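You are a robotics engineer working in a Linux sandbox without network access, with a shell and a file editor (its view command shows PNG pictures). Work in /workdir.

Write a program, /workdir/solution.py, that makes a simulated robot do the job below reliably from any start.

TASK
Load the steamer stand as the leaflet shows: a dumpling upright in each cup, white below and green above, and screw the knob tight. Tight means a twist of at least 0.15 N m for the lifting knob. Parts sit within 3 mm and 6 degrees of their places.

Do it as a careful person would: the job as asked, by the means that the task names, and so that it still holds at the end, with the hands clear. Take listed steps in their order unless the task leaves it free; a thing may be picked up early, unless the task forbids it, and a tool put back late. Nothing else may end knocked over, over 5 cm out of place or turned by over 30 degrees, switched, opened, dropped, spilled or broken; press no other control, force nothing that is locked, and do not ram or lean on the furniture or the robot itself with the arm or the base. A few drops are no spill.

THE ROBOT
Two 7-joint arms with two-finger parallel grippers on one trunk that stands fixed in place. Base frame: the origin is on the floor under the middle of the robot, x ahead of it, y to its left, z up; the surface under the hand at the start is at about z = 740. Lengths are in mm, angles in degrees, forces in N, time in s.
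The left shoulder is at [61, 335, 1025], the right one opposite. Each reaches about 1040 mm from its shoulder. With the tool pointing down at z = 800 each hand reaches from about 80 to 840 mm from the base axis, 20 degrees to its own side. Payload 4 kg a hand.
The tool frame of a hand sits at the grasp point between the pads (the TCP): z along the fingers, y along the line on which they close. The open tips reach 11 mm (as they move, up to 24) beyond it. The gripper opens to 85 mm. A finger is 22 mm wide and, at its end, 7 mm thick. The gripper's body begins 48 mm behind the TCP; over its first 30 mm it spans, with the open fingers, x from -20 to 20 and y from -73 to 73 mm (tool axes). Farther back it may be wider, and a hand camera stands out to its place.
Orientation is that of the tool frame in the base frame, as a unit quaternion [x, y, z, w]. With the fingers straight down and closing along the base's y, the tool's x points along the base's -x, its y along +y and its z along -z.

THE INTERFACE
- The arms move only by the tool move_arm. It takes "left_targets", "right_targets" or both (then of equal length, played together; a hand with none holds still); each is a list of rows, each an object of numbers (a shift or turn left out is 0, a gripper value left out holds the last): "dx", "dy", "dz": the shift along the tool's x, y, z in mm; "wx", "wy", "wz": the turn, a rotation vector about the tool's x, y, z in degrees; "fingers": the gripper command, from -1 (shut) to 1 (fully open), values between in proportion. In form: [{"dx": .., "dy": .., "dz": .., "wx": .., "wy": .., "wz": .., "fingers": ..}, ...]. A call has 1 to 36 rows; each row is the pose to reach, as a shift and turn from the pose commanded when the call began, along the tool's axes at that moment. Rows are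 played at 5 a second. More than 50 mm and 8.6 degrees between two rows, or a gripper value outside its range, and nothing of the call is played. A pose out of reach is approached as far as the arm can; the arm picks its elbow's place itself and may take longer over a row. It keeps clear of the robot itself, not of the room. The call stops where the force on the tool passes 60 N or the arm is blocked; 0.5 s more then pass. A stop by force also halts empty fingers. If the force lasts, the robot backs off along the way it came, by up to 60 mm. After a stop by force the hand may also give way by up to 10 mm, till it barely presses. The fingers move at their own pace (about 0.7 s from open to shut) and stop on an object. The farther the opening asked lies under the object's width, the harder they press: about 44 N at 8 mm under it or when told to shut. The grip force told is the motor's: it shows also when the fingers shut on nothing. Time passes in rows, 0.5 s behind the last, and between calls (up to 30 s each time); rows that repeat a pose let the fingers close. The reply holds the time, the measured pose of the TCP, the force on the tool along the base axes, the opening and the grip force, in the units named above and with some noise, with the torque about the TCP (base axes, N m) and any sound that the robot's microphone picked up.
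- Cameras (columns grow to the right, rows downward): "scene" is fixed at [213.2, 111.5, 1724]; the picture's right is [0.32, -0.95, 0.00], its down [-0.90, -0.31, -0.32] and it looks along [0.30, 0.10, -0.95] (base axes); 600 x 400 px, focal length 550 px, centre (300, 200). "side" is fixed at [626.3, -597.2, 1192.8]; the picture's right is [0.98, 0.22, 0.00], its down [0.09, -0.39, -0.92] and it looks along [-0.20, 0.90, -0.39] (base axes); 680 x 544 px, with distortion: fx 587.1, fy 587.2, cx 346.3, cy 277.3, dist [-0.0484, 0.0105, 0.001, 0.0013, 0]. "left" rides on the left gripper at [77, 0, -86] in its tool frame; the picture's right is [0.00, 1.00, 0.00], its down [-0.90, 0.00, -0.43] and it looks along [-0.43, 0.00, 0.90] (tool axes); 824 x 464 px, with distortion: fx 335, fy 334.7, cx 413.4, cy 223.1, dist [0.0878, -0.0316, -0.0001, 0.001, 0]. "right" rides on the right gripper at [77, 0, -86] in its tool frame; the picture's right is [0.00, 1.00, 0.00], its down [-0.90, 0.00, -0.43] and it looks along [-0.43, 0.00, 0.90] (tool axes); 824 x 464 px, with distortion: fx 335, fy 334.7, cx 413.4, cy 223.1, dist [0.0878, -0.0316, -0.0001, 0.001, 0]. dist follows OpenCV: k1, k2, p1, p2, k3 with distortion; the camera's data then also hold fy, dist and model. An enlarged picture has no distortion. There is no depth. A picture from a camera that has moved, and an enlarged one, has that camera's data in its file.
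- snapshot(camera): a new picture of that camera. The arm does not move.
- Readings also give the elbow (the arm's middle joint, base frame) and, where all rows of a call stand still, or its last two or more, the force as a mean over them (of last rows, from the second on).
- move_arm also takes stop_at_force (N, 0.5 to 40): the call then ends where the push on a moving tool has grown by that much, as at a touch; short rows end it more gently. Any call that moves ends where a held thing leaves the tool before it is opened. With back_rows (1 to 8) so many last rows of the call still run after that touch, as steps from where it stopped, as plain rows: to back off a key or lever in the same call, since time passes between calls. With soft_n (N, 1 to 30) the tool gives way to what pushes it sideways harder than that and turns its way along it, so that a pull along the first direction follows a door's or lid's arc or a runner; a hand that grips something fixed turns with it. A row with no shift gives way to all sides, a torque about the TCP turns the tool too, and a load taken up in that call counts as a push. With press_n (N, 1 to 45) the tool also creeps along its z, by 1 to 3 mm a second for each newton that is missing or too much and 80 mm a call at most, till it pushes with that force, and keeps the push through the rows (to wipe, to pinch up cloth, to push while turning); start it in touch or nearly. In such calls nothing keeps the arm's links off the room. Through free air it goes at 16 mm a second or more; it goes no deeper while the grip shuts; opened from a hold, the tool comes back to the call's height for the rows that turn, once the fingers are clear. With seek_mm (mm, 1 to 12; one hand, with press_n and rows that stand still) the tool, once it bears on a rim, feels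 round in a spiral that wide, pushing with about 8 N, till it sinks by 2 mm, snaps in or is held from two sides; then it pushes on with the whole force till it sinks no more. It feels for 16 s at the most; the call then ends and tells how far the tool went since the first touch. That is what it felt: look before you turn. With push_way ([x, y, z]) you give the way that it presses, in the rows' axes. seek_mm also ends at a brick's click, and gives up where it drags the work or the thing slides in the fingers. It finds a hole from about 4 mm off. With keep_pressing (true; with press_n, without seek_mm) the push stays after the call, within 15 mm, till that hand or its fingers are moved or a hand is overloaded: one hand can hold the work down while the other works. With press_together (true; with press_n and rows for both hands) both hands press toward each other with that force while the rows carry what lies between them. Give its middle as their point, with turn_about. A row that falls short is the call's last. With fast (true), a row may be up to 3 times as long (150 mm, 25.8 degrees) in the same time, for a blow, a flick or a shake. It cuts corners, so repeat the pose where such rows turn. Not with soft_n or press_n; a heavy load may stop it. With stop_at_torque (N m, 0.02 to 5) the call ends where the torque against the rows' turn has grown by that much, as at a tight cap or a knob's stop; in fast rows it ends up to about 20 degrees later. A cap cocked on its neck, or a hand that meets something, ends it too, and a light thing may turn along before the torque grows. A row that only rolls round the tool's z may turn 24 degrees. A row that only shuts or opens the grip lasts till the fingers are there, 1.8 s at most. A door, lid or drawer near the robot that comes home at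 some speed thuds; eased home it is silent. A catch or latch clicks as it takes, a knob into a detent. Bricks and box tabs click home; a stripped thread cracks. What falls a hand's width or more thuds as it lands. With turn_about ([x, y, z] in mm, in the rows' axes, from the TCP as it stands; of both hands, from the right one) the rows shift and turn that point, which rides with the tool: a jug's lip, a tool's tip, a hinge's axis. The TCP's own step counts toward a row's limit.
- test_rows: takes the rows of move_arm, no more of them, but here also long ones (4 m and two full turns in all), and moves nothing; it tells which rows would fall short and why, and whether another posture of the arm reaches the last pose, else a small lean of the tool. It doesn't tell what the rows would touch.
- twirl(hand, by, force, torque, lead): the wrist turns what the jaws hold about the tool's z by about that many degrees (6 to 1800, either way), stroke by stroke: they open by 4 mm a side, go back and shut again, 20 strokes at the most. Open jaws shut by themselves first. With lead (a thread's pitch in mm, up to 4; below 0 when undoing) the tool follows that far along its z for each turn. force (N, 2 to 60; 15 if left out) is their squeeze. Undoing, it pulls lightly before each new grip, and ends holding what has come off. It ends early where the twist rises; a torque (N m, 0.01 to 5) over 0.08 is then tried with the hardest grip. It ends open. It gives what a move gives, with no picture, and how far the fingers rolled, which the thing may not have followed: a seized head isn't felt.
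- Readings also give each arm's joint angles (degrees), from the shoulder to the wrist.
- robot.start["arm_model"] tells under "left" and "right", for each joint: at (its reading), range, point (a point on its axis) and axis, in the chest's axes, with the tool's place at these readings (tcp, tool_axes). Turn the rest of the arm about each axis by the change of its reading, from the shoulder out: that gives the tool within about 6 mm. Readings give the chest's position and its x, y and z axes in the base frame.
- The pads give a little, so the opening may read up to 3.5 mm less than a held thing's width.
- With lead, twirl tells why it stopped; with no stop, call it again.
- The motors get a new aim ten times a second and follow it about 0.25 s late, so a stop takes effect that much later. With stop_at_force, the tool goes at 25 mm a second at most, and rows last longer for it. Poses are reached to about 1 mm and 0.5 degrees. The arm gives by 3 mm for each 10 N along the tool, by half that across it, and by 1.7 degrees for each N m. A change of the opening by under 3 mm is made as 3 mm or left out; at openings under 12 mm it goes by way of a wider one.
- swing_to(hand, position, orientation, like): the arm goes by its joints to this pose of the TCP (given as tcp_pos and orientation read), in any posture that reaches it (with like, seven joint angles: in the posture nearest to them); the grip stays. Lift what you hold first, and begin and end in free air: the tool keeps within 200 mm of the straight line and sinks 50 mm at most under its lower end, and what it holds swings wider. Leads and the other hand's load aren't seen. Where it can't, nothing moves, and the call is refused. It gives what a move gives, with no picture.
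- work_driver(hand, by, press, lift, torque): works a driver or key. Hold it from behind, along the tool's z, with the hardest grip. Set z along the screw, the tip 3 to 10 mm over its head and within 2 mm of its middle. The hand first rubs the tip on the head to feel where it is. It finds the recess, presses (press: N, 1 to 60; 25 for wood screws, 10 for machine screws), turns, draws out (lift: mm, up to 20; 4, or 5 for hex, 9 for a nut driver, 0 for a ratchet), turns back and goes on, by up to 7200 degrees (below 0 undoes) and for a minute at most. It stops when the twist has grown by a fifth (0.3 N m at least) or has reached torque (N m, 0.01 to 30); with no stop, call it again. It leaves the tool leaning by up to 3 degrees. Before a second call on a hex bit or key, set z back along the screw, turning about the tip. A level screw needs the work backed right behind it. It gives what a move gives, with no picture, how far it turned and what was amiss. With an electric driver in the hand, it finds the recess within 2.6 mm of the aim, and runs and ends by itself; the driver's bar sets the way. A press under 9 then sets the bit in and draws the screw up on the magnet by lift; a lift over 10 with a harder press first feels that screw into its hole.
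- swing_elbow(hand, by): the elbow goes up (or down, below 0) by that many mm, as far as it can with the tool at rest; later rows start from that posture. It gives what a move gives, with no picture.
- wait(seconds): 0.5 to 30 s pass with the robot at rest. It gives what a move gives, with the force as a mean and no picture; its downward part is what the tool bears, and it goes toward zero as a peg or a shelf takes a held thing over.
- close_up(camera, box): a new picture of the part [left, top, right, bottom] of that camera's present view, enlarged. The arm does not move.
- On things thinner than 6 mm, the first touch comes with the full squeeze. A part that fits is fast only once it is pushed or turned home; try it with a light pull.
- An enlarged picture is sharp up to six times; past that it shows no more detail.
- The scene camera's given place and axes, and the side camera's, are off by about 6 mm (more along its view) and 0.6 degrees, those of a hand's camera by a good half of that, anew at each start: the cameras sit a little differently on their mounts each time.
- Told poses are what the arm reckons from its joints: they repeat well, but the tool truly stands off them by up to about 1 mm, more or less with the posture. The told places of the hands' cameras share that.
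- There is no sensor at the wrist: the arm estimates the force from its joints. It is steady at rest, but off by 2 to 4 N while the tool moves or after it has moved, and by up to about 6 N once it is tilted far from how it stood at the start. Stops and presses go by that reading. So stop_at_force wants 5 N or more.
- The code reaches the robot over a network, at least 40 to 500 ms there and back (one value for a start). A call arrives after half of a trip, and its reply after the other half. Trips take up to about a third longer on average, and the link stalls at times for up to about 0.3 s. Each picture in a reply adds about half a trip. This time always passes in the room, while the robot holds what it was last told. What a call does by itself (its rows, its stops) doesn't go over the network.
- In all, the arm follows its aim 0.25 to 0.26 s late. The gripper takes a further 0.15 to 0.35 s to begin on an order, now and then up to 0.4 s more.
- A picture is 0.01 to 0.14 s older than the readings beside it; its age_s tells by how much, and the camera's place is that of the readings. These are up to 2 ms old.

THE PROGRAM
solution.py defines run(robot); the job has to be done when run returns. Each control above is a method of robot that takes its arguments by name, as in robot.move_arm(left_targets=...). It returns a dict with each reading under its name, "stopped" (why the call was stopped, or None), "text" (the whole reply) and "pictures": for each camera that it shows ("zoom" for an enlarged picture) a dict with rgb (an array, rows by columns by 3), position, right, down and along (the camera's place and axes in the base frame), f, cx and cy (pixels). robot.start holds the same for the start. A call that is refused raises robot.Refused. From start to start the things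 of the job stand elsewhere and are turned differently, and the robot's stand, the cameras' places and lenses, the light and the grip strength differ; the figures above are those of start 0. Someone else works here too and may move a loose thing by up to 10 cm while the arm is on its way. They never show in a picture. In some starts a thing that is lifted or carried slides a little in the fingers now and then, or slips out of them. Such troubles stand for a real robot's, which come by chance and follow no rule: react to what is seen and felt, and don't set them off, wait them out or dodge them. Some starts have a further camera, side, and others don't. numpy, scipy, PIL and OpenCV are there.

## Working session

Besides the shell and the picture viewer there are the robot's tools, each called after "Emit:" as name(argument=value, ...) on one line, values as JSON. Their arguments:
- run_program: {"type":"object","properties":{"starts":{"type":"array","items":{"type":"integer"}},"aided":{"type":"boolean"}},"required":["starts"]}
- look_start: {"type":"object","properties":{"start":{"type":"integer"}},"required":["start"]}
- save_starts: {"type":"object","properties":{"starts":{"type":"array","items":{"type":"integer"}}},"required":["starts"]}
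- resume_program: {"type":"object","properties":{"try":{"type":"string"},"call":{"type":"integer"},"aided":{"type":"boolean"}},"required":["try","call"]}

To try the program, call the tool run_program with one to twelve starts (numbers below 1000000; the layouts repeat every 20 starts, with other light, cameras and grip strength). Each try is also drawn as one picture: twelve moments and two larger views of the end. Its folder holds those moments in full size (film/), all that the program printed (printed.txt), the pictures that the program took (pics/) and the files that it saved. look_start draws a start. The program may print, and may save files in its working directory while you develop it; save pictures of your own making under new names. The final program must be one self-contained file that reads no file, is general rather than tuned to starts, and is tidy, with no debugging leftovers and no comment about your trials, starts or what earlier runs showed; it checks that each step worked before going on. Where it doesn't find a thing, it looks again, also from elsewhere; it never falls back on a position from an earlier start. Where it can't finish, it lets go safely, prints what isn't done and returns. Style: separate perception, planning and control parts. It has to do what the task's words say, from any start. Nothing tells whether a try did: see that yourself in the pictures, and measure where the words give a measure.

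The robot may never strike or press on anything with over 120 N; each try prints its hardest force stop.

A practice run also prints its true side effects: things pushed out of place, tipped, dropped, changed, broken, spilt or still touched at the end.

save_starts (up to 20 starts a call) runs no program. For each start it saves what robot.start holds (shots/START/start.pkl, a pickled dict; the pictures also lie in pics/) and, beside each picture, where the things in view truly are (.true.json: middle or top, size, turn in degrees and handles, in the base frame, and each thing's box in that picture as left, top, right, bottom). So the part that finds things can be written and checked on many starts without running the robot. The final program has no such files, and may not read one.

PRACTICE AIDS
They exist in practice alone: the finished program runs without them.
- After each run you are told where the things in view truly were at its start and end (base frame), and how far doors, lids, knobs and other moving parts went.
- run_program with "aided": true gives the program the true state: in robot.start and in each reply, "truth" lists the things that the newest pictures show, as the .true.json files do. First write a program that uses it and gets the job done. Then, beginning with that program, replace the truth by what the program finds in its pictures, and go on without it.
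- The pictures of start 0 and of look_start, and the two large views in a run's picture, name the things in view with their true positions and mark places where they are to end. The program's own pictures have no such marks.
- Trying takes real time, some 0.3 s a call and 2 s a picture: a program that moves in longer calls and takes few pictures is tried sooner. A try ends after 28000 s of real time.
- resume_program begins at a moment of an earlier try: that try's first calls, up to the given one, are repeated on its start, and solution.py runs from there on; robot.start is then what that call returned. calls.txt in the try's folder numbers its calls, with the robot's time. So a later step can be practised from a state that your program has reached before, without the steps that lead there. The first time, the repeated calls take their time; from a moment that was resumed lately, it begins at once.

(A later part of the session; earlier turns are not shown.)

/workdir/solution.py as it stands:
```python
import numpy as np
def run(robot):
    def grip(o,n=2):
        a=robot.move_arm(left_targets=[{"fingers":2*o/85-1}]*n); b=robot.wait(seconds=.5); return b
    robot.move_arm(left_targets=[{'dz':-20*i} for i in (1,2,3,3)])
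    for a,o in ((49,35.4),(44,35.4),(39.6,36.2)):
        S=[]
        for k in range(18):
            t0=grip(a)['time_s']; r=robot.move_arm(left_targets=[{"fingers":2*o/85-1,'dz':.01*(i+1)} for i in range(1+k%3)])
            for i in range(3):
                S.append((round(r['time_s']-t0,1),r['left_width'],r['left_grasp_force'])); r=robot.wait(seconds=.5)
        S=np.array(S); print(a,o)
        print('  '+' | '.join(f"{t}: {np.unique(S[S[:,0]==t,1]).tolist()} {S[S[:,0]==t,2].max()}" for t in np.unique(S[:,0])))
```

Emit:
resume_program(try="runs/032_start50", call=315)

```text
start 50: the program ran to its end; ended at 898 s after 325 calls; force stops 0; side effects: none; picture: runs/040_start50/film.png
truly, at the start (base frame, mm): steamer stand middle [435.0, 165.0, 793.0], turned -90.0 degrees; short sleeve middle [297.0, 269.0, 758.0], turned -96.0 degrees; steamer plate middle [327.0, 425.0, 751.0], turned 70.0 degrees; white potato dumpling middle [484.0, 439.0, 763.0], turned -90.0 degrees; white potato dumpling middle [484.0, 383.0, 763.0], turned -53.0 degrees; white potato dumpling middle [484.0, 327.0, 763.0], turned -16.0 degrees; white potato dumpling middle [484.0, 271.0, 763.0], turned 21.0 degrees; long sleeve middle [291.0, 212.0, 765.0], turned -96.0 degrees; steamer plate middle [329.0, -62.0, 751.0], turned -101.0 degrees; green potato dumpling middle [484.0, 59.0, 763.0], turned -90.0 degrees; green potato dumpling middle [484.0, 3.0, 763.0], turned -53.0 degrees; green potato dumpling middle [484.0, -53.0, 763.0], turned -16.0 degrees; green potato dumpling middle [484.0, -109.0, 763.0], turned 21.0 degrees; lifting knob middle [284.0, 154.0, 773.0], turned -96.0 degrees; white dumpling board middle [484.0, 355.0, 744.0],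 turned -90.0 degrees; green dumpling board middle [484.0, -25.0, 744.0], turned -90.0 degrees
truly, at the end (base frame, mm): steamer stand middle [435.0, 165.0, 793.0], turned -90.0 degrees; steamer plate middle [435.0, 166.0, 783.0], turned 90.0 degrees; white potato dumpling middle [401.0, 199.0, 790.0], turned -44.0 degrees; white potato dumpling middle [469.0, 131.0, 790.0], turned -157.0 degrees; white potato dumpling middle [401.0, 132.0, 790.0], turned 89.0 degrees; steamer plate middle [435.0, 166.0, 830.0], turned -91.0 degrees; green potato dumpling middle [470.0, 198.0, 837.0], turned 15.0 degrees; green potato dumpling middle [401.0, 132.0, 837.0], turned 52.0 degrees; green potato dumpling middle [468.0, 131.0, 837.0], turned 0.0 degrees; green potato dumpling middle [484.0, -109.0, 763.0], turned 21.0 degrees; lifting knob middle [284.0, 154.0, 773.0], turned -96.0 degrees; green dumpling board middle [484.0, -25.0, 744.0], turned -90.0 degrees; quartered tin middle [475.0, -275.0, 764.0], turned -90.0 degrees; three well tin middle [310.0, -265.0, 764.0], turned -90.0 degrees; steamer stand leaflet middle [637.0, 170.0, 873.0], turned -89.0 degrees; tiffin lid middle [468.0, -448.0, 749.0], turned -90.0 degrees
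49 35.4
  1.1: [35.6] 0.1 | 1.2: [35.6] 0.0 | 1.3: [35.6] 0.0 | 1.4: [35.6] 0.1 | 1.5: [35.6] 0.1 | 1.6: [35.6] 0.1 | 1.7: [35.6] 0.0 | 2.2: [35.6] 0.1 | 2.4: [35.6] 0.2 | 2.5: [35.6] 0.1 | 2.6: [35.6] 0.0 | 2.8: [35.6] 0.1 | 3.2: [35.6] 0.0 | 3.3: [35.6] 0.3 | 3.4: [35.6] 0.0 | 3.5: [35.6] 0.1 | 3.6: [35.6] 0.1 | 3.7: [35.6] 0.1 | 3.8: [35.6] 0.0
44 35.4
  0.9: [35.6] 0.0 | 1.1: [35.6] 0.2 | 1.2: [35.6] 0.1 | 1.3: [35.6] 0.1 | 1.4: [35.6] 0.1 | 1.6: [35.6] 0.1 | 2.0: [35.6] 0.0 | 2.2: [35.6] 0.1 | 2.3: [35.6] 0.0 | 2.4: [35.6] 0.1 | 2.6: [35.6] 0.0 | 2.7: [35.6] 0.1 | 3.1: [35.6] 0.0 | 3.2: [35.6] 0.1 | 3.3: [35.6] 0.1 | 3.4: [35.6] 0.0 | 3.5: [35.6] 0.1 | 3.7: [35.6] 0.2
39.6 36.2
  1.0: [36.9] 0.1 | 1.1: [36.9] 0.1 | 1.2: [36.9] 0.1 | 1.3: [36.9] 0.2 | 1.4: [36.9] 0.1 | 1.5: [36.9] 0.2 | 2.0: [36.9] 0.1 | 2.2: [36.9] 0.2 | 2.3: [36.9] 0.1 | 2.5: [36.9] 0.2 | 2.6: [36.9] 0.0 | 3.1: [36.9] 0.1 | 3.2: [36.9] 0.2 | 3.3: [36.9] 0.1 | 3.4: [36.9] 0.1 | 3.5: [36.9] 0.1 | 3.6: [36.9] 0.2
```

```bash
cd /workdir && ls && cat build.sh && wc -l src/*.py && cat src/d_control.py
```

```text
__pycache__
base_dev.py
build.sh
cache
cam_dev.py
ds.py
ed.py
kin_dev.py
lib_dev.py
mont.py
pics
rep.sh
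rep2.sh
runs
shots
solution.py
src
start0
t1.py
t10.py
t11.py
t12.py
t13.py
t14.py
t15.py
t16.py
t17.py
t18.py
t19.py
t2.py
t20.py
t21.py
t22.py
t23.py
t24.py
t25.py
t26.py
t27.py
t28.py
t29.py
t3.py
t30.py
t31.py
t32.py
t33.py
t34.py
t35.py
t36.py
t37.py
t38.py
t39.py
t4.py
t5.py
t6.py
t7.py
t8.py
t9.py
t9b.py
#!/bin/bash
cd /workdir/src
case "$1" in final) X="";; inject) X="x_dev.py y_inject.py";; *) X="x_dev.py";; esac
cat a_*.py b*.py c_*.py d_*.py e_*.py $X > ../solution.py
cd .. && python -c "import solution" && wc -l solution.py
   244 src/a_model.py
   211 src/b1_view.py
   126 src/b2_outline.py
    30 src/b3_pleats.py
    52 src/b3b_fallen.py
   203 src/b4_survey.py
   518 src/c_plan.py
    98 src/d_control.py
   647 src/e_job.py
    79 src/x_dev.py
    23 src/y_inject.py
  2231 total


# =============================================================================
# Control
# =============================================================================


class Arm:
    """One arm, moved by absolute tool poses."""

    MAX_ROWS, ROW_TURN = 35, 4.0

    def __init__(self, robot, side):
        self.robot, self.side, self.reply = robot, side, robot.start
        self.linkage = Linkage(robot.start, side)

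    def reading(self, name):
        return self.reply[f"{self.side}_{name}"]

    @property
    def pose(self):
        return pose(self.reading("tcp_pos"), Rotation.from_quat(self.reading("orientation")).as_matrix())

    @property
    def joints(self):
        return np.array(self.reading("joint angles"))

    @property
    def width(self):
        return self.reading("width")

    @property
    def squeeze(self):
        return self.reading("grasp_force")

    def _done(self, reply):
        self.reply = reply
        return reply["stopped"]

    def _rows(self, rows, **options):
        return self._done(self.robot.move_arm(**{f"{self.side}_targets": rows}, **options))

    def move(self, target, step=20.0, **options):
        """Go straight to a pose by steps of some length; tell why the arm stopped early, if it did."""
        change = np.linalg.inv(self.pose) @ target
        shift, twist = change[:3, 3], Rotation.from_matrix(change[:3, :3]).as_rotvec(degrees=True)
        count = math.ceil(max(np.linalg.norm(shift) / step, np.linalg.norm(twist) / self.ROW_TURN, 1.0))
        shares = np.arange(1, min(count, self.MAX_ROWS) + 1) / count
        rows = [dict(zip(("dx", "dy", "dz", "wx", "wy", "wz"), (share * np.r_[shift, twist]).tolist()))
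                for share in np.r_[shares, shares[-1]]]
        stopped = self._rows(rows, **options)
        return stopped if stopped or count <= self.MAX_ROWS else self.move(target, step, **options)

    def swing(self, target, joints):
        """Go by the joints to a pose in a given posture; tell why the arm stopped early, if it did."""
        orientation = Rotation.from_matrix(target[:3, :3]).as_quat().tolist()
        try:
            return self._done(self.robot.swing_to(hand=self.side, position=target[:3, 3].tolist(),
                                                  orientation=orientation, like=joints.tolist()))
        except self.robot.Refused:
            path = [self.linkage.forward(between)[0] for between in np.linspace(self.joints, joints, 7)[1:-1]]
            return next(filter(None, map(self.move, [*path, target])), None)

    def grip(self, opening):
        command = float(np.clip(2 * opening / FULL_OPENING - 1, -1, 1))
        for _ in range(3):
            if not self._rows([{"fingers": command}] * 2) or abs(self.width - opening) < 3.0:
                break
        self._done(self.robot.wait(seconds=0.5))

    def seek(self, force, radius):
        """Feel round for a hole under the tool, pressing straight down."""
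        return self._rows([{}] * 3, press_n=force, seek_mm=radius, push_way=(-UP @ self.pose[:3, :3]).tolist())

    def twirl(self, angle, torque):
        return self._done(self.robot.twirl(hand=self.side, by=angle, force=15, torque=torque, lead=THREAD_PITCH))


class Eye:
    """The camera on an arm's hand."""

    def __init__(self, robot, arm):
        self.robot, self.arm, self.mount_error = robot, arm, np.eye(4)
        self.first = self._view(robot.start["pictures"][arm.side])
        self.mount = np.linalg.inv(arm.pose) @ self.first.told

    def _view(self, picture):
        return View(picture, self.arm.pose, self.arm.width, self.mount_error)

    def look(self):
        return self._view(self.robot.snapshot(camera=self.arm.side)["pictures"][self.arm.side])

    def look_closely(self, point, zoom=2.5):
        size = np.array(self.first.rgb.shape[1::-1])
        pixel = self.first.project(point, self.arm.pose @ self.mount @ self.mount_error)
        corner = np.clip(pixel - size / zoom / 2, 0, size - size / zoom)
        reply = self.robot.close_up(camera=self.arm.side, box=np.r_[corner, corner + size / zoom].tolist())
        return self._view(reply["pictures"]["zoom"])
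```

```bash
cd /workdir && cat src/e_job.py
```

```text
class Hand:
    """The working hand: moves that keep to the plan and watch over the load."""

    def __init__(self, arm, eye, plan):
        self.arm, self.eye, self.plan = arm, eye, plan
        self.load, self.way_out = None, None

    @property
    def body(self):
        """Points on the hand and its load, in the tool frame."""
        hand = hand_points(round(self.arm.width))
        return hand if self.load is None else np.vstack([hand, self.load.points])

    @property
    def load_pose(self):
        return self.arm.pose @ self.load.held

    def _see_through(self, motion):
        """Make a motion, going on after a false alarm about the load."""
        for _ in range(4):
            stopped = motion()
            if not stopped:
                return
            if self.load is None or "held thing" not in stopped:
                break
            self.check_load()
        raise Mishap(stopped)

    def move(self, target, step=10.0):
        self._see_through(lambda: self.arm.move(target, step))

    def feel(self, target, step, force):
        """Creep towards a pose till something is touched; tell how far off it the tool has stayed."""
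        stopped = self.arm.move(target, step, stop_at_force=force)
        if stopped and self.load is not None and "held thing" in stopped:
            self.check_load()
        return float(np.linalg.norm(self.arm.pose[:3, 3] - target[:3, 3]))

    def lower(self, target, slack=3.5):
        """Go to a pose that should be free, or to within some slack of it, without pressing on what is in the way."""
        left = math.inf
        for _ in range(5):
            before, left = left, self.feel(target, 5.0, 7.0)
            if left < 1.5 or left > before - 1.5:
                break
        if left > slack:
            raise Astray("something is in the hand's way")

    def slide_in(self, target, slack):
        """Go in under an overhang, from which the hand has to come out again before it may rise."""
        self.way_out = shifted(self.arm.pose, 3.0 * UP)
        self.lower(target, slack)

    def rise(self):
        if self.way_out is not None:
            self.move(self.way_out, 5.0)
            self.way_out = None
        target = self.plan.raised(self.arm.pose, self.body)
        if target[2, 3] > self.arm.pose[2, 3] + 2.0:
            self.move(target)

    def open(self, opening):
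        """Go up, and there set the empty fingers to an opening."""
        self.rise()
        if abs(self.arm.width - opening) > 1.0:
            self.arm.grip(opening)

    def go(self, goal):
        """Go up, and across to a pose or to the lowest one over it at which the hand may travel."""
        self.rise()
        goal = self.plan.raised(goal, self.body)
        distance, angle = difference(self.arm.pose, goal)
        if distance > 20.0 or angle > 5.0:
            for station in self.plan.route(self.arm.joints, goal, self.body):
                self._see_through(lambda: self.arm.swing(*station))
        elif distance > 1.0 or angle > 0.5:
            self.move(goal)
        distance, angle = difference(self.arm.pose, goal)
        if distance > 5.0 or angle > 3.0:
            raise Mishap("the arm did not get there")

    def look_from(self, tool):
        self.go(tool)
        return self.eye.look()

    def looks_from(self, tools, point=None):
        """Views, whole or close on a point, from some poses; an empty hand skips those that it does not get to."""
        loaded = self.load is not None
        for tool in tools:
            try:
                self.go(tool)
            except Mishap:
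                if loaded:
                    raise
            else:
                yield self.eye.look() if point is None else self.eye.look_closely(point, 2.0)

    def grips(self, kind):
        """Whether the fingers feel something of about a kind's width."""
        return self.arm.squeeze > 0.5 and self.arm.width > 0.5 * kind.width

    def close_softly(self, width):
        """Close by stages on something that dents, and anew, a little farther, while it is not felt."""
        self.arm.grip(width + 6.8)
        for opening in (width, width - 0.4, width - 1.0):
            self.arm.grip(width + 3.4)
            self.arm.grip(opening)
            if self.arm.squeeze > 0.45:
                break

    def close_on(self, part, grasp):
        kind, held = part.kind, np.linalg.inv(self.arm.pose) @ part.pose
        if kind in DUMPLINGS:
            self.close_softly(grasp.width)
        else:
            self.arm.grip(0.0)
            if not self.grips(kind):
                self.arm.grip(grasp.opening)
                raise Astray(f"the fingers missed the {kind.name}")
        if kind is not PLATE:
            spread = carry(held, kind.surface)[:, 1]
            held[1, 3] -= (spread.min() + spread.max()) / 2
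        self.load = Load(part, held, grasp)

    def see_load(self):
        """The load's pose, as far as a new picture and the fingers' feel bear it out."""
        kind, guess, felt = self.load.part.kind, self.load_pose, self.grips(self.load.part.kind)
        if kind not in DUMPLINGS and not felt:
            return None
        if kind is PLATE:
            return find_plate(self.eye.look(), guess, 30.0)
        view = self.eye.look_closely(carry(guess, kind.height / 2 * UP))
        fit = measure_held(view, kind, self.arm.pose, self.arm.width, guess)
        if kind not in DUMPLINGS:
            return fit.pose if fit.support > LEAST_SUPPORT else None
        if fit.support > DUMPLING_SUPPORT and difference(guess, fit.pose)[0] > 1.6:
            return fit.pose
        return guess if felt or fit.support > 0.3 else None

    def check_load(self):
        """Measure how the load sits in the fingers, if it is still there."""
        load, found = self.load, self.see_load()
        if found is not None:
            load.held = np.linalg.inv(self.arm.pose) @ found
        elif not self.grips(load.part.kind):
            self.plan.world.lose(load.part, self.load_pose)
            self.load = None
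            raise Astray(f"the {load.part.kind.name} slipped out of the fingers")
        elif load.grasp.proper:
            load.grasp.proper = False
            raise Mishap(f"the {load.part.kind.name} sits askew in the fingers")

    def release(self):
        """Let go of the load, which is then expected where the fingers held it."""
        part, opening = self.load.part, self.load.grasp.opening
        part.pose, self.load = self.load_pose, None
        self.arm.grip(opening - 3.0 * (part.kind in DUMPLINGS))


class Scout:
    """Takes the empty hand's camera round, and keeps the world up to date with what it sees."""

    CALIBRATION_VIEWS = ((45, 0, 150), (45, 25, 130), (-45, -10, 150), (-45, 25, 190), (-130, 25, 130), (-130, 0, 150))
    SEARCH_VIEWS = ((0, 10, 200), (90, 10, 200), (-90, 10, 200), (45, 0, 260))
    SECOND_VIEWS = ((60, 10, 110), (-60, 10, 110))

    def __init__(self, hand, palette):
        self.hand, self.eye, self.plan, self.world = hand, hand.eye, hand.plan, hand.plan.world
        self.palette = palette

    def views(self, point, choices):
        return self.hand.looks_from(self.plan.viewpoints(point, self.hand.body, choices))

    # ----- The whole table -----

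    def scan(self, attempt):
        self.hand.open(FULL_OPENING)
        views = list(self.hand.looks_from(self.plan.scan(attempt)))
        if len(views) < 2:
            raise Mishap("the camera does not get over the table")
        return views

    def survey(self, attempt):
        """Look the table over, calibrate the camera on a plate, and find all the parts."""
        world, views = self.world, self.scan(attempt)
        plates = take_stock(views, self.palette, Room(views, self.palette), world.table, [PLATE] * 2)
        if not plates:
            raise Mishap("no plate is to be seen")
        self.calibrate(min(plates, key=lambda plate: plate.pose[1, 3]).pose)
        for view in views:
            view.mount_error = self.eye.mount_error
        world.room = Room(views, self.palette)
        parts = take_stock(views, self.palette, world.room, world.table, (STAND, *STEPS))
        stand = next((part for part in parts if part.kind is STAND), None)
        if stand is None:
            raise Mishap("the stand is not to be seen")
        world.furnish(stand, [part for part in parts if part is not stand])

    def calibrate(self, plate):
        self.eye.mount_error = np.eye(4)
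        sightings = [(view.told, find_plate(view, plate, 25.0))
                     for view in self.views(plate[:3, 3], self.CALIBRATION_VIEWS)]
        sightings = [(camera, found) for camera, found in sightings if found is not None]
        if len(sightings) < 4:
            raise Mishap("the plate to calibrate on is not to be seen")
        error, plate, misfit = calibrate(sightings)
        if misfit > 2.5:
            raise Mishap("the views of the plate do not agree")
        self.eye.mount_error, self.world.table = error, plate[2, 3]

    def restock(self, attempt):
        """Look the table over anew, and hunt for what is missing of the kind that is to be fitted next."""
        world, views = self.world, self.scan(attempt)
        with contextlib.suppress(Mishap):
            self.check_stand(next(iter(best_views(views, world.stand.middle)), views[0]))
            self.check_cups()
        kind = world.remaining[0]
        seen = take_stock(views, self.palette, world.room, world.table, world.remaining, [world.stand, *world.fitted])

        def among(part, others):
            return any(other.kind is part.kind and difference(other.pose, part.pose)[0] < 8.0 for other in others)

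        leads = [part for part in seen if part.kind is kind and not among(part, world.loose)]
        world.traces[:0] = [part for part in world.loose if not among(part, seen)]
        world.loose = [part for part in seen if part not in leads]
        self.hunt(kind, views, [lead.pose[:2, 3] for lead in leads])

    def hunt(self, kind, views, leads):
        """Look closely wherever lost parts of a kind may have come to rest, till none is missing."""
        world = self.world

        def missing():
            return world.remaining.count(kind) > sum(part.kind is kind for part in world.loose)

        place = pose(world.place_for(kind))
        if missing() and any(trace.kind is kind and apart(trace.pose, place) < 25.0 for trace in world.traces):
            found = self.seat(kind, self.views(place[:3, 3], self.SECOND_VIEWS))
            if found is not None and self.plan.in_place(kind, found):
                world.loose.append(Part(kind, found))
        small = [part for part in [*world.loose, *world.fitted] if part.kind is not PLATE]
        patches = [] if kind is PLATE else colour_spots(views, self.palette, kind, world.table + 14.0, world.room.area)
        patches = [patch for patch in patches
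                   if all(np.linalg.norm(patch - part.middle[:2]) > part.kind.radius + 5.0 for part in small)]
        doubtful = []
        for point in self.plan.haunts(kind, leads, patches):
            fit = self.search(kind, point) if missing() else None
            if fit is not None and fit.support > FALLEN_SUPPORT:
                world.loose.append(Part(kind, fit.pose))
            elif fit is not None:
                doubtful.append(fit)
        if doubtful and all(part.kind is not kind for part in world.loose):
            world.loose.append(Part(kind, max(doubtful, key=lambda fit: fit.support).pose))
        elif not missing():
            world.traces = [trace for trace in world.traces if trace.kind is not kind]

    # ----- One loose part -----

    def search(self, kind, point, but=None):
        """The fit of a part that stands, leans or lies near a point and is none of the known ones but one."""
        known = [part for part in [*self.world.loose, *self.world.fitted]
                 if part is not but and (part.kind is PLATE) == (kind is PLATE)]
        self.hand.open(FULL_OPENING)
        return self.search_plate(point, known) if kind is PLATE else self.search_small(kind, point, known, but)

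    def search_plate(self, point, known):
        for view in self.views(point, self.SEARCH_VIEWS[:2]):
            for height in point[2] + np.array([-20.0, 5.0, 30.0]):
                for fit in find_plates([view], height, (point[:2] - 120.0, point[:2] + 120.0)):
                    if all(difference(fit.pose, other.pose)[0] > 15.0 for other in known):
                        return Fit(fit.pose, 1.0)
        return None

    def search_small(self, kind, point, known, but):
        for reach, rise in ((35.0, 16.0), (12.0, 8.0)):
            shifts = (grid(LEVEL, reach, 1.5)[:, None] + grid([UP], rise, 2.0)).reshape(-1, 3)
            for other in known:
                shifts = shifts[np.linalg.norm(point + shifts - other.middle, axis=1)
                                > 0.7 * (kind.radius + other.kind.radius)]
            views = list(self.hand.looks_from(self.plan.three_sides(point, self.hand.body, but), point))
            if len(views) < 2 or not len(shifts):
                return None
            fit = search_fallen(views, kind, point, shifts)
            found = Part(kind, fit.pose)
            if fit.support < LEAST_SUPPORT or np.linalg.norm(found.middle - point) < 10.0:
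                break
            point = found.middle
        least = SEATED_SUPPORT if kind in SLEEVES and len(views) > 2 else FALLEN_SUPPORT
        if (fit.support < least or found.surface[:, 2].min() < self.world.table - 4.0
                or not self.palette.suits(found, views)):
            return None
        return Fit(pose(fit.pose[:3, 3]), fit.support) if tilt(fit.pose) < 6.0 else fit

    def examine(self, part):
        """Find out from several sides just how a loose part stands or lies."""
        fit = self.search(part.kind, part.middle, part)
        if fit is None:
            self.world.lose(part)
            raise Astray(f"the {part.kind.name} is not where it was")
        part.pose = fit.pose

    def sight(self, part, support, view=None, floors=()):
        """A part's pose in a view or in a new picture, if it stands about where it is expected."""
        if part.kind is PLATE:
            return find_plate(view or self.eye.look(), part.pose, 25.0)
        fit = measure_standing(view or self.eye.look_closely(part.middle), part.kind, part.pose, floors)
        return fit.pose if fit.support > support else None

    def follow(self, part, support):
        """Bring a loose part's pose up to date by one look, and tell how it has moved; None if it is not seen."""
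        found = self.sight(part, support, floors=[self.world.table, self.world.table + BOARD_HEIGHT])
        if found is None:
            return None
        old, part.pose = part.pose, found
        return found @ np.linalg.inv(old)

    # ----- The stand and what is on it -----

    def check_stand(self, view):
        """Follow the stand by its top plate or its disc; if it is not where it was, look for it."""
< truncated lines 322-325 >
...:
            if mark.kind is PLATE:
                found = find_plate(view, mark.pose, 130.0)
                found = found if found is not None and abs(found[2, 3] - mark.pose[2, 3]) < 12.0 else None
            else:
                fits = find_standing([view], self.palette, world.room, STAND, [world.table])
                found = next((fit.pose for fit in fits if fit.support > 0.5), None)
            if found is not None:
                break
        if found is None:
            raise Mishap("the stand is not to be seen")
        found = pose((*found[:2, 3], mark.pose[2, 3]), turn(bearing(found[:3, 0]) * UP))
        world.move_stand(found @ np.linalg.inv(pose(mark.pose[:3, 3], turn(bearing(mark.pose[:3, 0]) * UP))))

    @staticmethod
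    def sight_in_cup(view, cup):
        fit = search_dumpling(view, pose(cup), grid(LEVEL, 8.0, 0.5))
        return fit.pose if fit.support > DUMPLING_SUPPORT else None

    def seat(self, kind, views):
        """The pose of a part in or near the next place of its kind, from as many views as it takes to be sure."""
        sightings, mean = [], None
        for view in views:
            if kind is not PLATE:
                self.check_stand(view)
            place = self.world.place_for(kind)
            if kind in DUMPLINGS:
                found = self.sight_in_cup(view, place)
            else:
                found = self.sight(Part(kind, pose(place)), SURE_SUPPORT if kind is KNOB else SEATED_SUPPORT,
                                   view if kind is PLATE else None)
            if found is not None:
                sightings.append(found[:3, 3])
                mean = pose(np.mean(sightings, axis=0), found[:3, :3])
                if self.plan.in_place(kind, mean):
                    break
        return mean

    def inspect(self, part):
        """See that a part sits in its place; a doubt is settled from other sides."""
        self.hand.rise()
        here = [self.eye.look()] if apart(self.hand.arm.pose, part.pose) < PLATE.radius + 20.0 else []
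        found = self.seat(part.kind, itertools.chain(here, self.views(part.middle, self.SECOND_VIEWS)))
        if found is None:
            self.world.lose(part)
            raise Astray(f"the {part.kind.name} is not in its place")
        part.pose = found
        if not self.plan.in_place(part.kind, found):
            raise Mishap(f"the {part.kind.name} sits off its place")

    def check_cups(self):
        """See that the top plate's dumplings are still in their cups; any that is not counts as lost."""
        world = self.world
        doubtful = [number for number, cup in enumerate(world.cups) if world.in_cup(cup)]

        def sits(view, cup):
            found = self.sight_in_cup(view, cup)
            return found is not None and apart(found, pose(cup)) < PLACE_TOLERANCE

        if doubtful:
            self.hand.open(FULL_OPENING)
            for view in self.views(world.top_plate.middle, self.SECOND_VIEWS + self.SEARCH_VIEWS[:1]):
                self.check_stand(view)
                doubtful = [number for number in doubtful if not sits(view, world.cups[number])]
                if not doubtful:
                    break
        for number in doubtful:
            world.lose(world.in_cup(world.cups[number]))

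    def knob_height(self, knob):
        views = list(self.views(knob.middle, self.SECOND_VIEWS))
        if not views:
            raise Mishap("the knob is not to be seen")
        knob.pose = measure_height(views, KNOB, pose(self.world.stack_top))
        return knob.pose[2, 3] - self.world.stack_top[2]


# =============================================================================
# The job
# =============================================================================


class Job:
    """The leaflet's steps, each looked over before the next begins."""

    ATTEMPTS, VAIN_HUNTS = 10, 3
    STROKE, TIGHTENING_TORQUE = 150.0, 0.24

    def __init__(self, robot):
        self.arm, self.idle_arm = Arm(robot, "left"), Arm(robot, "right")
        eye = Eye(robot, self.arm)
        palette = Palette(eye.first)
        self.world = World(Room([eye.first], palette))
        self.plan = Planner(self.world, self.arm.linkage)
        self.hand = Hand(self.arm, eye, self.plan)
        self.scout = Scout(self.hand, palette)
        self.up_to_date, self.tight, self.vain_hunts = True, False, 0
        self.troubles = (Mishap, robot.Refused, *UNREADABLE_PICTURE)

    def run(self):
        self.park_idle_arm()
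        self.insist(self.scout.survey)
        for _ in range(2 * len(STEPS)):
            if self.world.remaining:
                self.insist(self.fit_next)
            elif not self.tight:
                self.insist(self.tighten)
            else:
                return
        raise Failure("the parts do not stay in their places")

    def insist(self, step):
        """Try a step till it works, for so many attempts."""
        self.plan.failed.clear()
        for attempt in range(self.ATTEMPTS):
            try:
                return step(attempt)
            except self.troubles as trouble:
                self.up_to_date &= not isinstance(trouble, Astray)
                print(f"Trouble: {trouble}.")
        raise Failure("a step would not work")

    def give_up(self, reason):
        """Put down what the hand holds, clear the hand, and tell what is left to do."""
        for _ in range(2):
            with contextlib.suppress(*self.troubles):
                if self.hand.load is not None:
                    self.set_aside()
                self.hand.rise()
        undone = [f"fit the {kind.name}" for kind in self.world.remaining] + ["tighten the knob"] * (not self.tight)
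        print(f"Stopped, as {reason}. Not done: {', '.join(undone)}.")

    def park_idle_arm(self):
        """Swing the other hand out to its own side, where it is in the way of nothing."""
        tool, shoulder = self.idle_arm.pose, self.idle_arm.linkage.shoulder
        swing = -15.0 - bearing(tool[:3, 3] - shoulder)
        parked = tool_pose(shoulder + 430.0 * heading(-15.0) + 50.0 * UP, tool_angles(tool)[0] + swing)
        joints = self.idle_arm.linkage.posture(parked)
        if swing < -10.0 and joints is not None:
            self.idle_arm.swing(parked, joints)

    # ----- One part -----

    def fit_next(self, attempt):
        hand, world = self.hand, self.world
        if hand.load is not None:
            hand.load.setbacks += 1
            if hand.load.setbacks > 2 or not hand.load.grasp.proper or not self.up_to_date:
                self.set_aside()
        part = self.choose(attempt) if hand.load is None else hand.load.part
        if hand.load is None:
            self.fetch(part)
        if hand.load is not None:
            if part.kind in DUMPLINGS:
                self.set_in_cup()
            else:
                self.thread()
            hand.release()
            part.pose = at_height(part.pose, world.place_for(part.kind)[2])
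        self.scout.inspect(part)
        world.loose.remove(part)
        world.fitted.append(part)
        print(f"The {part.kind.name} is in place.")
        if part.kind is LONG_SLEEVE:
            with contextlib.suppress(Mishap):
                self.scout.check_cups()

    def choose(self, attempt):
        """The part to fit next: one that is on the stand already, the left plate, or the nearest that is handy."""
        world = self.world
        if not self.up_to_date or all(part.kind is not world.remaining[0] for part in world.loose):
            self.scout.restock(attempt)
            self.up_to_date = True
        kind, post = world.remaining[0], world.stand.pose
        parts = sorted((part for part in world.loose if part.kind is kind), key=lambda part: apart(part.pose, post))
        if not parts:
            self.vain_hunts += 1
            raise (Mishap if self.vain_hunts < self.VAIN_HUNTS else Failure)(f"no {kind.name} is to be found")
        place = pose(world.place_for(kind))
        on_stand = [part for part in parts if apart(part.pose, post) < PLATE.radius and part.middle[2] > place[2, 3]]
        if on_stand:
            return min(on_stand, key=lambda part: apart(part.pose, place))
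        if kind is PLATE:
            return max(parts, key=lambda part: part.pose[1, 3])
        return next((part for part in parts if len(parts) > 1 and self.plan.grasp(part)), parts[0])

    def fetch(self, part):
        """Take a part, unless it is in its place; one that lies or is hemmed in is first stood on a spare spot."""
        for _ in range(6):
            if self.plan.in_place(part.kind, part.pose):
                return
            grasp, motion = self.plan.grasp(part), None
            if grasp is not None:
                self.hand.open(grasp.opening)
                self.hand.go(grasp.tool)
                motion = self.scout.follow(part, SURE_SUPPORT)
            if motion is None:
                self.scout.examine(part)
                if not self.plan.in_place(part.kind, part.pose):
                    self.take(part, self.plan.grasp(part) or self.plan.salvage(part), watchful=False)
            elif difference(grasp.tool, motion @ grasp.tool)[0] < 5.0:
                self.take(part, replace(grasp, tool=motion @ grasp.tool), watchful=True)
            if self.hand.load is not None:
                if self.hand.load.grasp.proper:
                    return
                self.set_aside()
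        raise Mishap(f"the {part.kind.name} does not come to stand")

    def take(self, part, grasp, watchful):
        """Come down to a part, if need be with a look at it on the way and one at the end, and lift it."""
        hand, tool, slack = self.hand, grasp.tool, 3.5 if grasp.proper else 6.0
        self.plan.failed.append(tool)
        entry = tool if grasp.slide is None else shifted(tool, -grasp.slide)
        hand.open(grasp.opening)
        hand.go(entry)
        hover = part.surface[:, 2].max() + 10.0 - carry(tool, hand.body)[:, 2].min()
        for lift in (hover * UP, 0.0 * UP) if watchful else ():
            hand.lower(shifted(tool, lift))
            if self.plan.in_sight(self.arm.pose, part.middle, self.world.obstacles(but=part)):
                motion = self.scout.follow(part, LEAST_SUPPORT)
                if motion is None:
                    raise Astray(f"the {part.kind.name} is not where it was")
                tool = motion @ tool
                if difference(self.arm.pose, shifted(tool, lift))[0] > 1.2:
                    hand.lower(shifted(tool, lift))
        if not watchful:
            hand.lower(entry, slack)
        if grasp.slide is not None:
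            hand.slide_in(tool, slack)
        hand.close_on(part, grasp)
        hand.rise()
        hand.check_load()
        self.plan.failed.pop()

    def set_aside(self):
        """Set the load down on a spare spot of the table, upright if the hand can turn it so."""
        hand = self.hand
        tool = self.plan.resting(hand.load, self.arm.pose)
        self.plan.failed.append(tool)
        hand.go(tool)
        self.plan.failed.pop()
        hand.lower(shifted(tool, -1.5 * (hand.load.part.kind not in DUMPLINGS) * UP), slack=math.inf)
        hand.release()
        hand.rise()

    def bring_over(self):
        """Bring the load over its place, both freshly measured; give the pose that the load is to have there."""
        hand, kind = self.hand, self.hand.load.part.kind
        for _ in range(3):
            goal = self.plan.setting(hand.load, self.world.place_for(kind))
            tool = self.plan.raised(goal @ np.linalg.inv(hand.load.held), hand.body)
            self.scout.check_stand(hand.look_from(self.plan.peek(tool, hand.body) if kind is PLATE else tool))
            place = self.world.place_for(kind)
            if np.linalg.norm(place - goal[:3, 3]) > 6.0:
                continue
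            if kind is PLATE:
                goal = min(self.plan.plate_goals(place), key=lambda other: difference(other, goal)[1])
                hand.go(goal @ np.linalg.inv(hand.load.held))
            hand.check_load()
            if kind is not PLATE:
                goal = pose(place, levelling(hand.load_pose[:3, 2]) @ hand.load_pose[:3, :3])
            if difference(hand.load_pose, goal)[1] < 6.0:
                return goal
        raise Mishap(f"the {kind.name} does not keep still over its place")

    def set_in_cup(self):
        hand, goal = self.hand, self.bring_over()
        tool = goal @ np.linalg.inv(hand.load.held)
        fingertips = carry(tool, hand_points(hand.load.part.kind.width))[:, 2].min()
        tool = shifted(tool, max(0.7, self.world.top_plate.pose[2, 3] + FLOOR_HEIGHT + 1.0 - fingertips) * UP)
        hand.go(tool)
        hand.lower(tool)

    def thread(self):
        """Lower the load over the post, as far as its seat or as the hand can follow."""
        hand, goal = self.hand, self.bring_over()
        kind, tip = hand.load.part.kind, self.world.post_top
        seated = goal @ np.linalg.inv(hand.load.held)
        end = self.plan.lowest_on_post(shifted(seated, -1.5 * UP), kind)
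        hand.go(seated)
        hand.lower(shifted(seated, (tip + 5.0 - goal[2, 3]) * UP))
        if kind is PLATE:
            hand.feel(shifted(seated, (tip - 14.0 - goal[2, 3]) * UP), 3.0, 9.0)
            hand.check_load()
            if hand.load_pose[2, 3] > tip - 4.0 or apart(hand.load_pose, goal) > 3.0:
                raise Mishap("the plate has missed the post")
        for force in (6.0, 6.0, 9.0):
            left = hand.feel(at_height(self.arm.pose, end[2, 3]), 3.0, force)
            if hand.load_pose[2, 3] > tip - 3.5:
                self.arm.seek(8.0, 4.0)
            elif left < 4.0:
                break
        if hand.load_pose[2, 3] > tip - 3.5:
            raise Mishap(f"the {kind.name} does not go over the post")

    # ----- The knob -----

    def tighten(self, attempt):
        """Screw the knob down, stroke by stroke, till it takes the torque; then see that it is down."""
        hand, knob = self.hand, next(part for part in self.world.fitted if part.kind is KNOB)
        hand.open(KNOB.opening)
        self.scout.check_stand(hand.look_from(self.plan.knob_pinch(knob)))
        start = self.plan.knob_pinch(knob)
        hand.go(start)
        hand.lower(start)
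        for _ in range(math.ceil(1.15 * 360.0 * THREAD_LENGTH / THREAD_PITCH / self.STROKE)):
            stopped = self.arm.twirl(self.STROKE, self.TIGHTENING_TORQUE)
            if stopped:
                break
            hand.move(pose(self.arm.pose[:3, 3], start[:3, :3]))
        if self.scout.knob_height(knob) > PLACE_TOLERANCE or "torque" not in (stopped or ""):
            raise Mishap("the knob is not tight")
        self.scout.check_cups()
        self.tight = True
        print("The knob is tight.")


def run(robot):
    job = Job(robot)
    try:
        job.run()
    except Failure as failure:
        job.give_up(failure)
```

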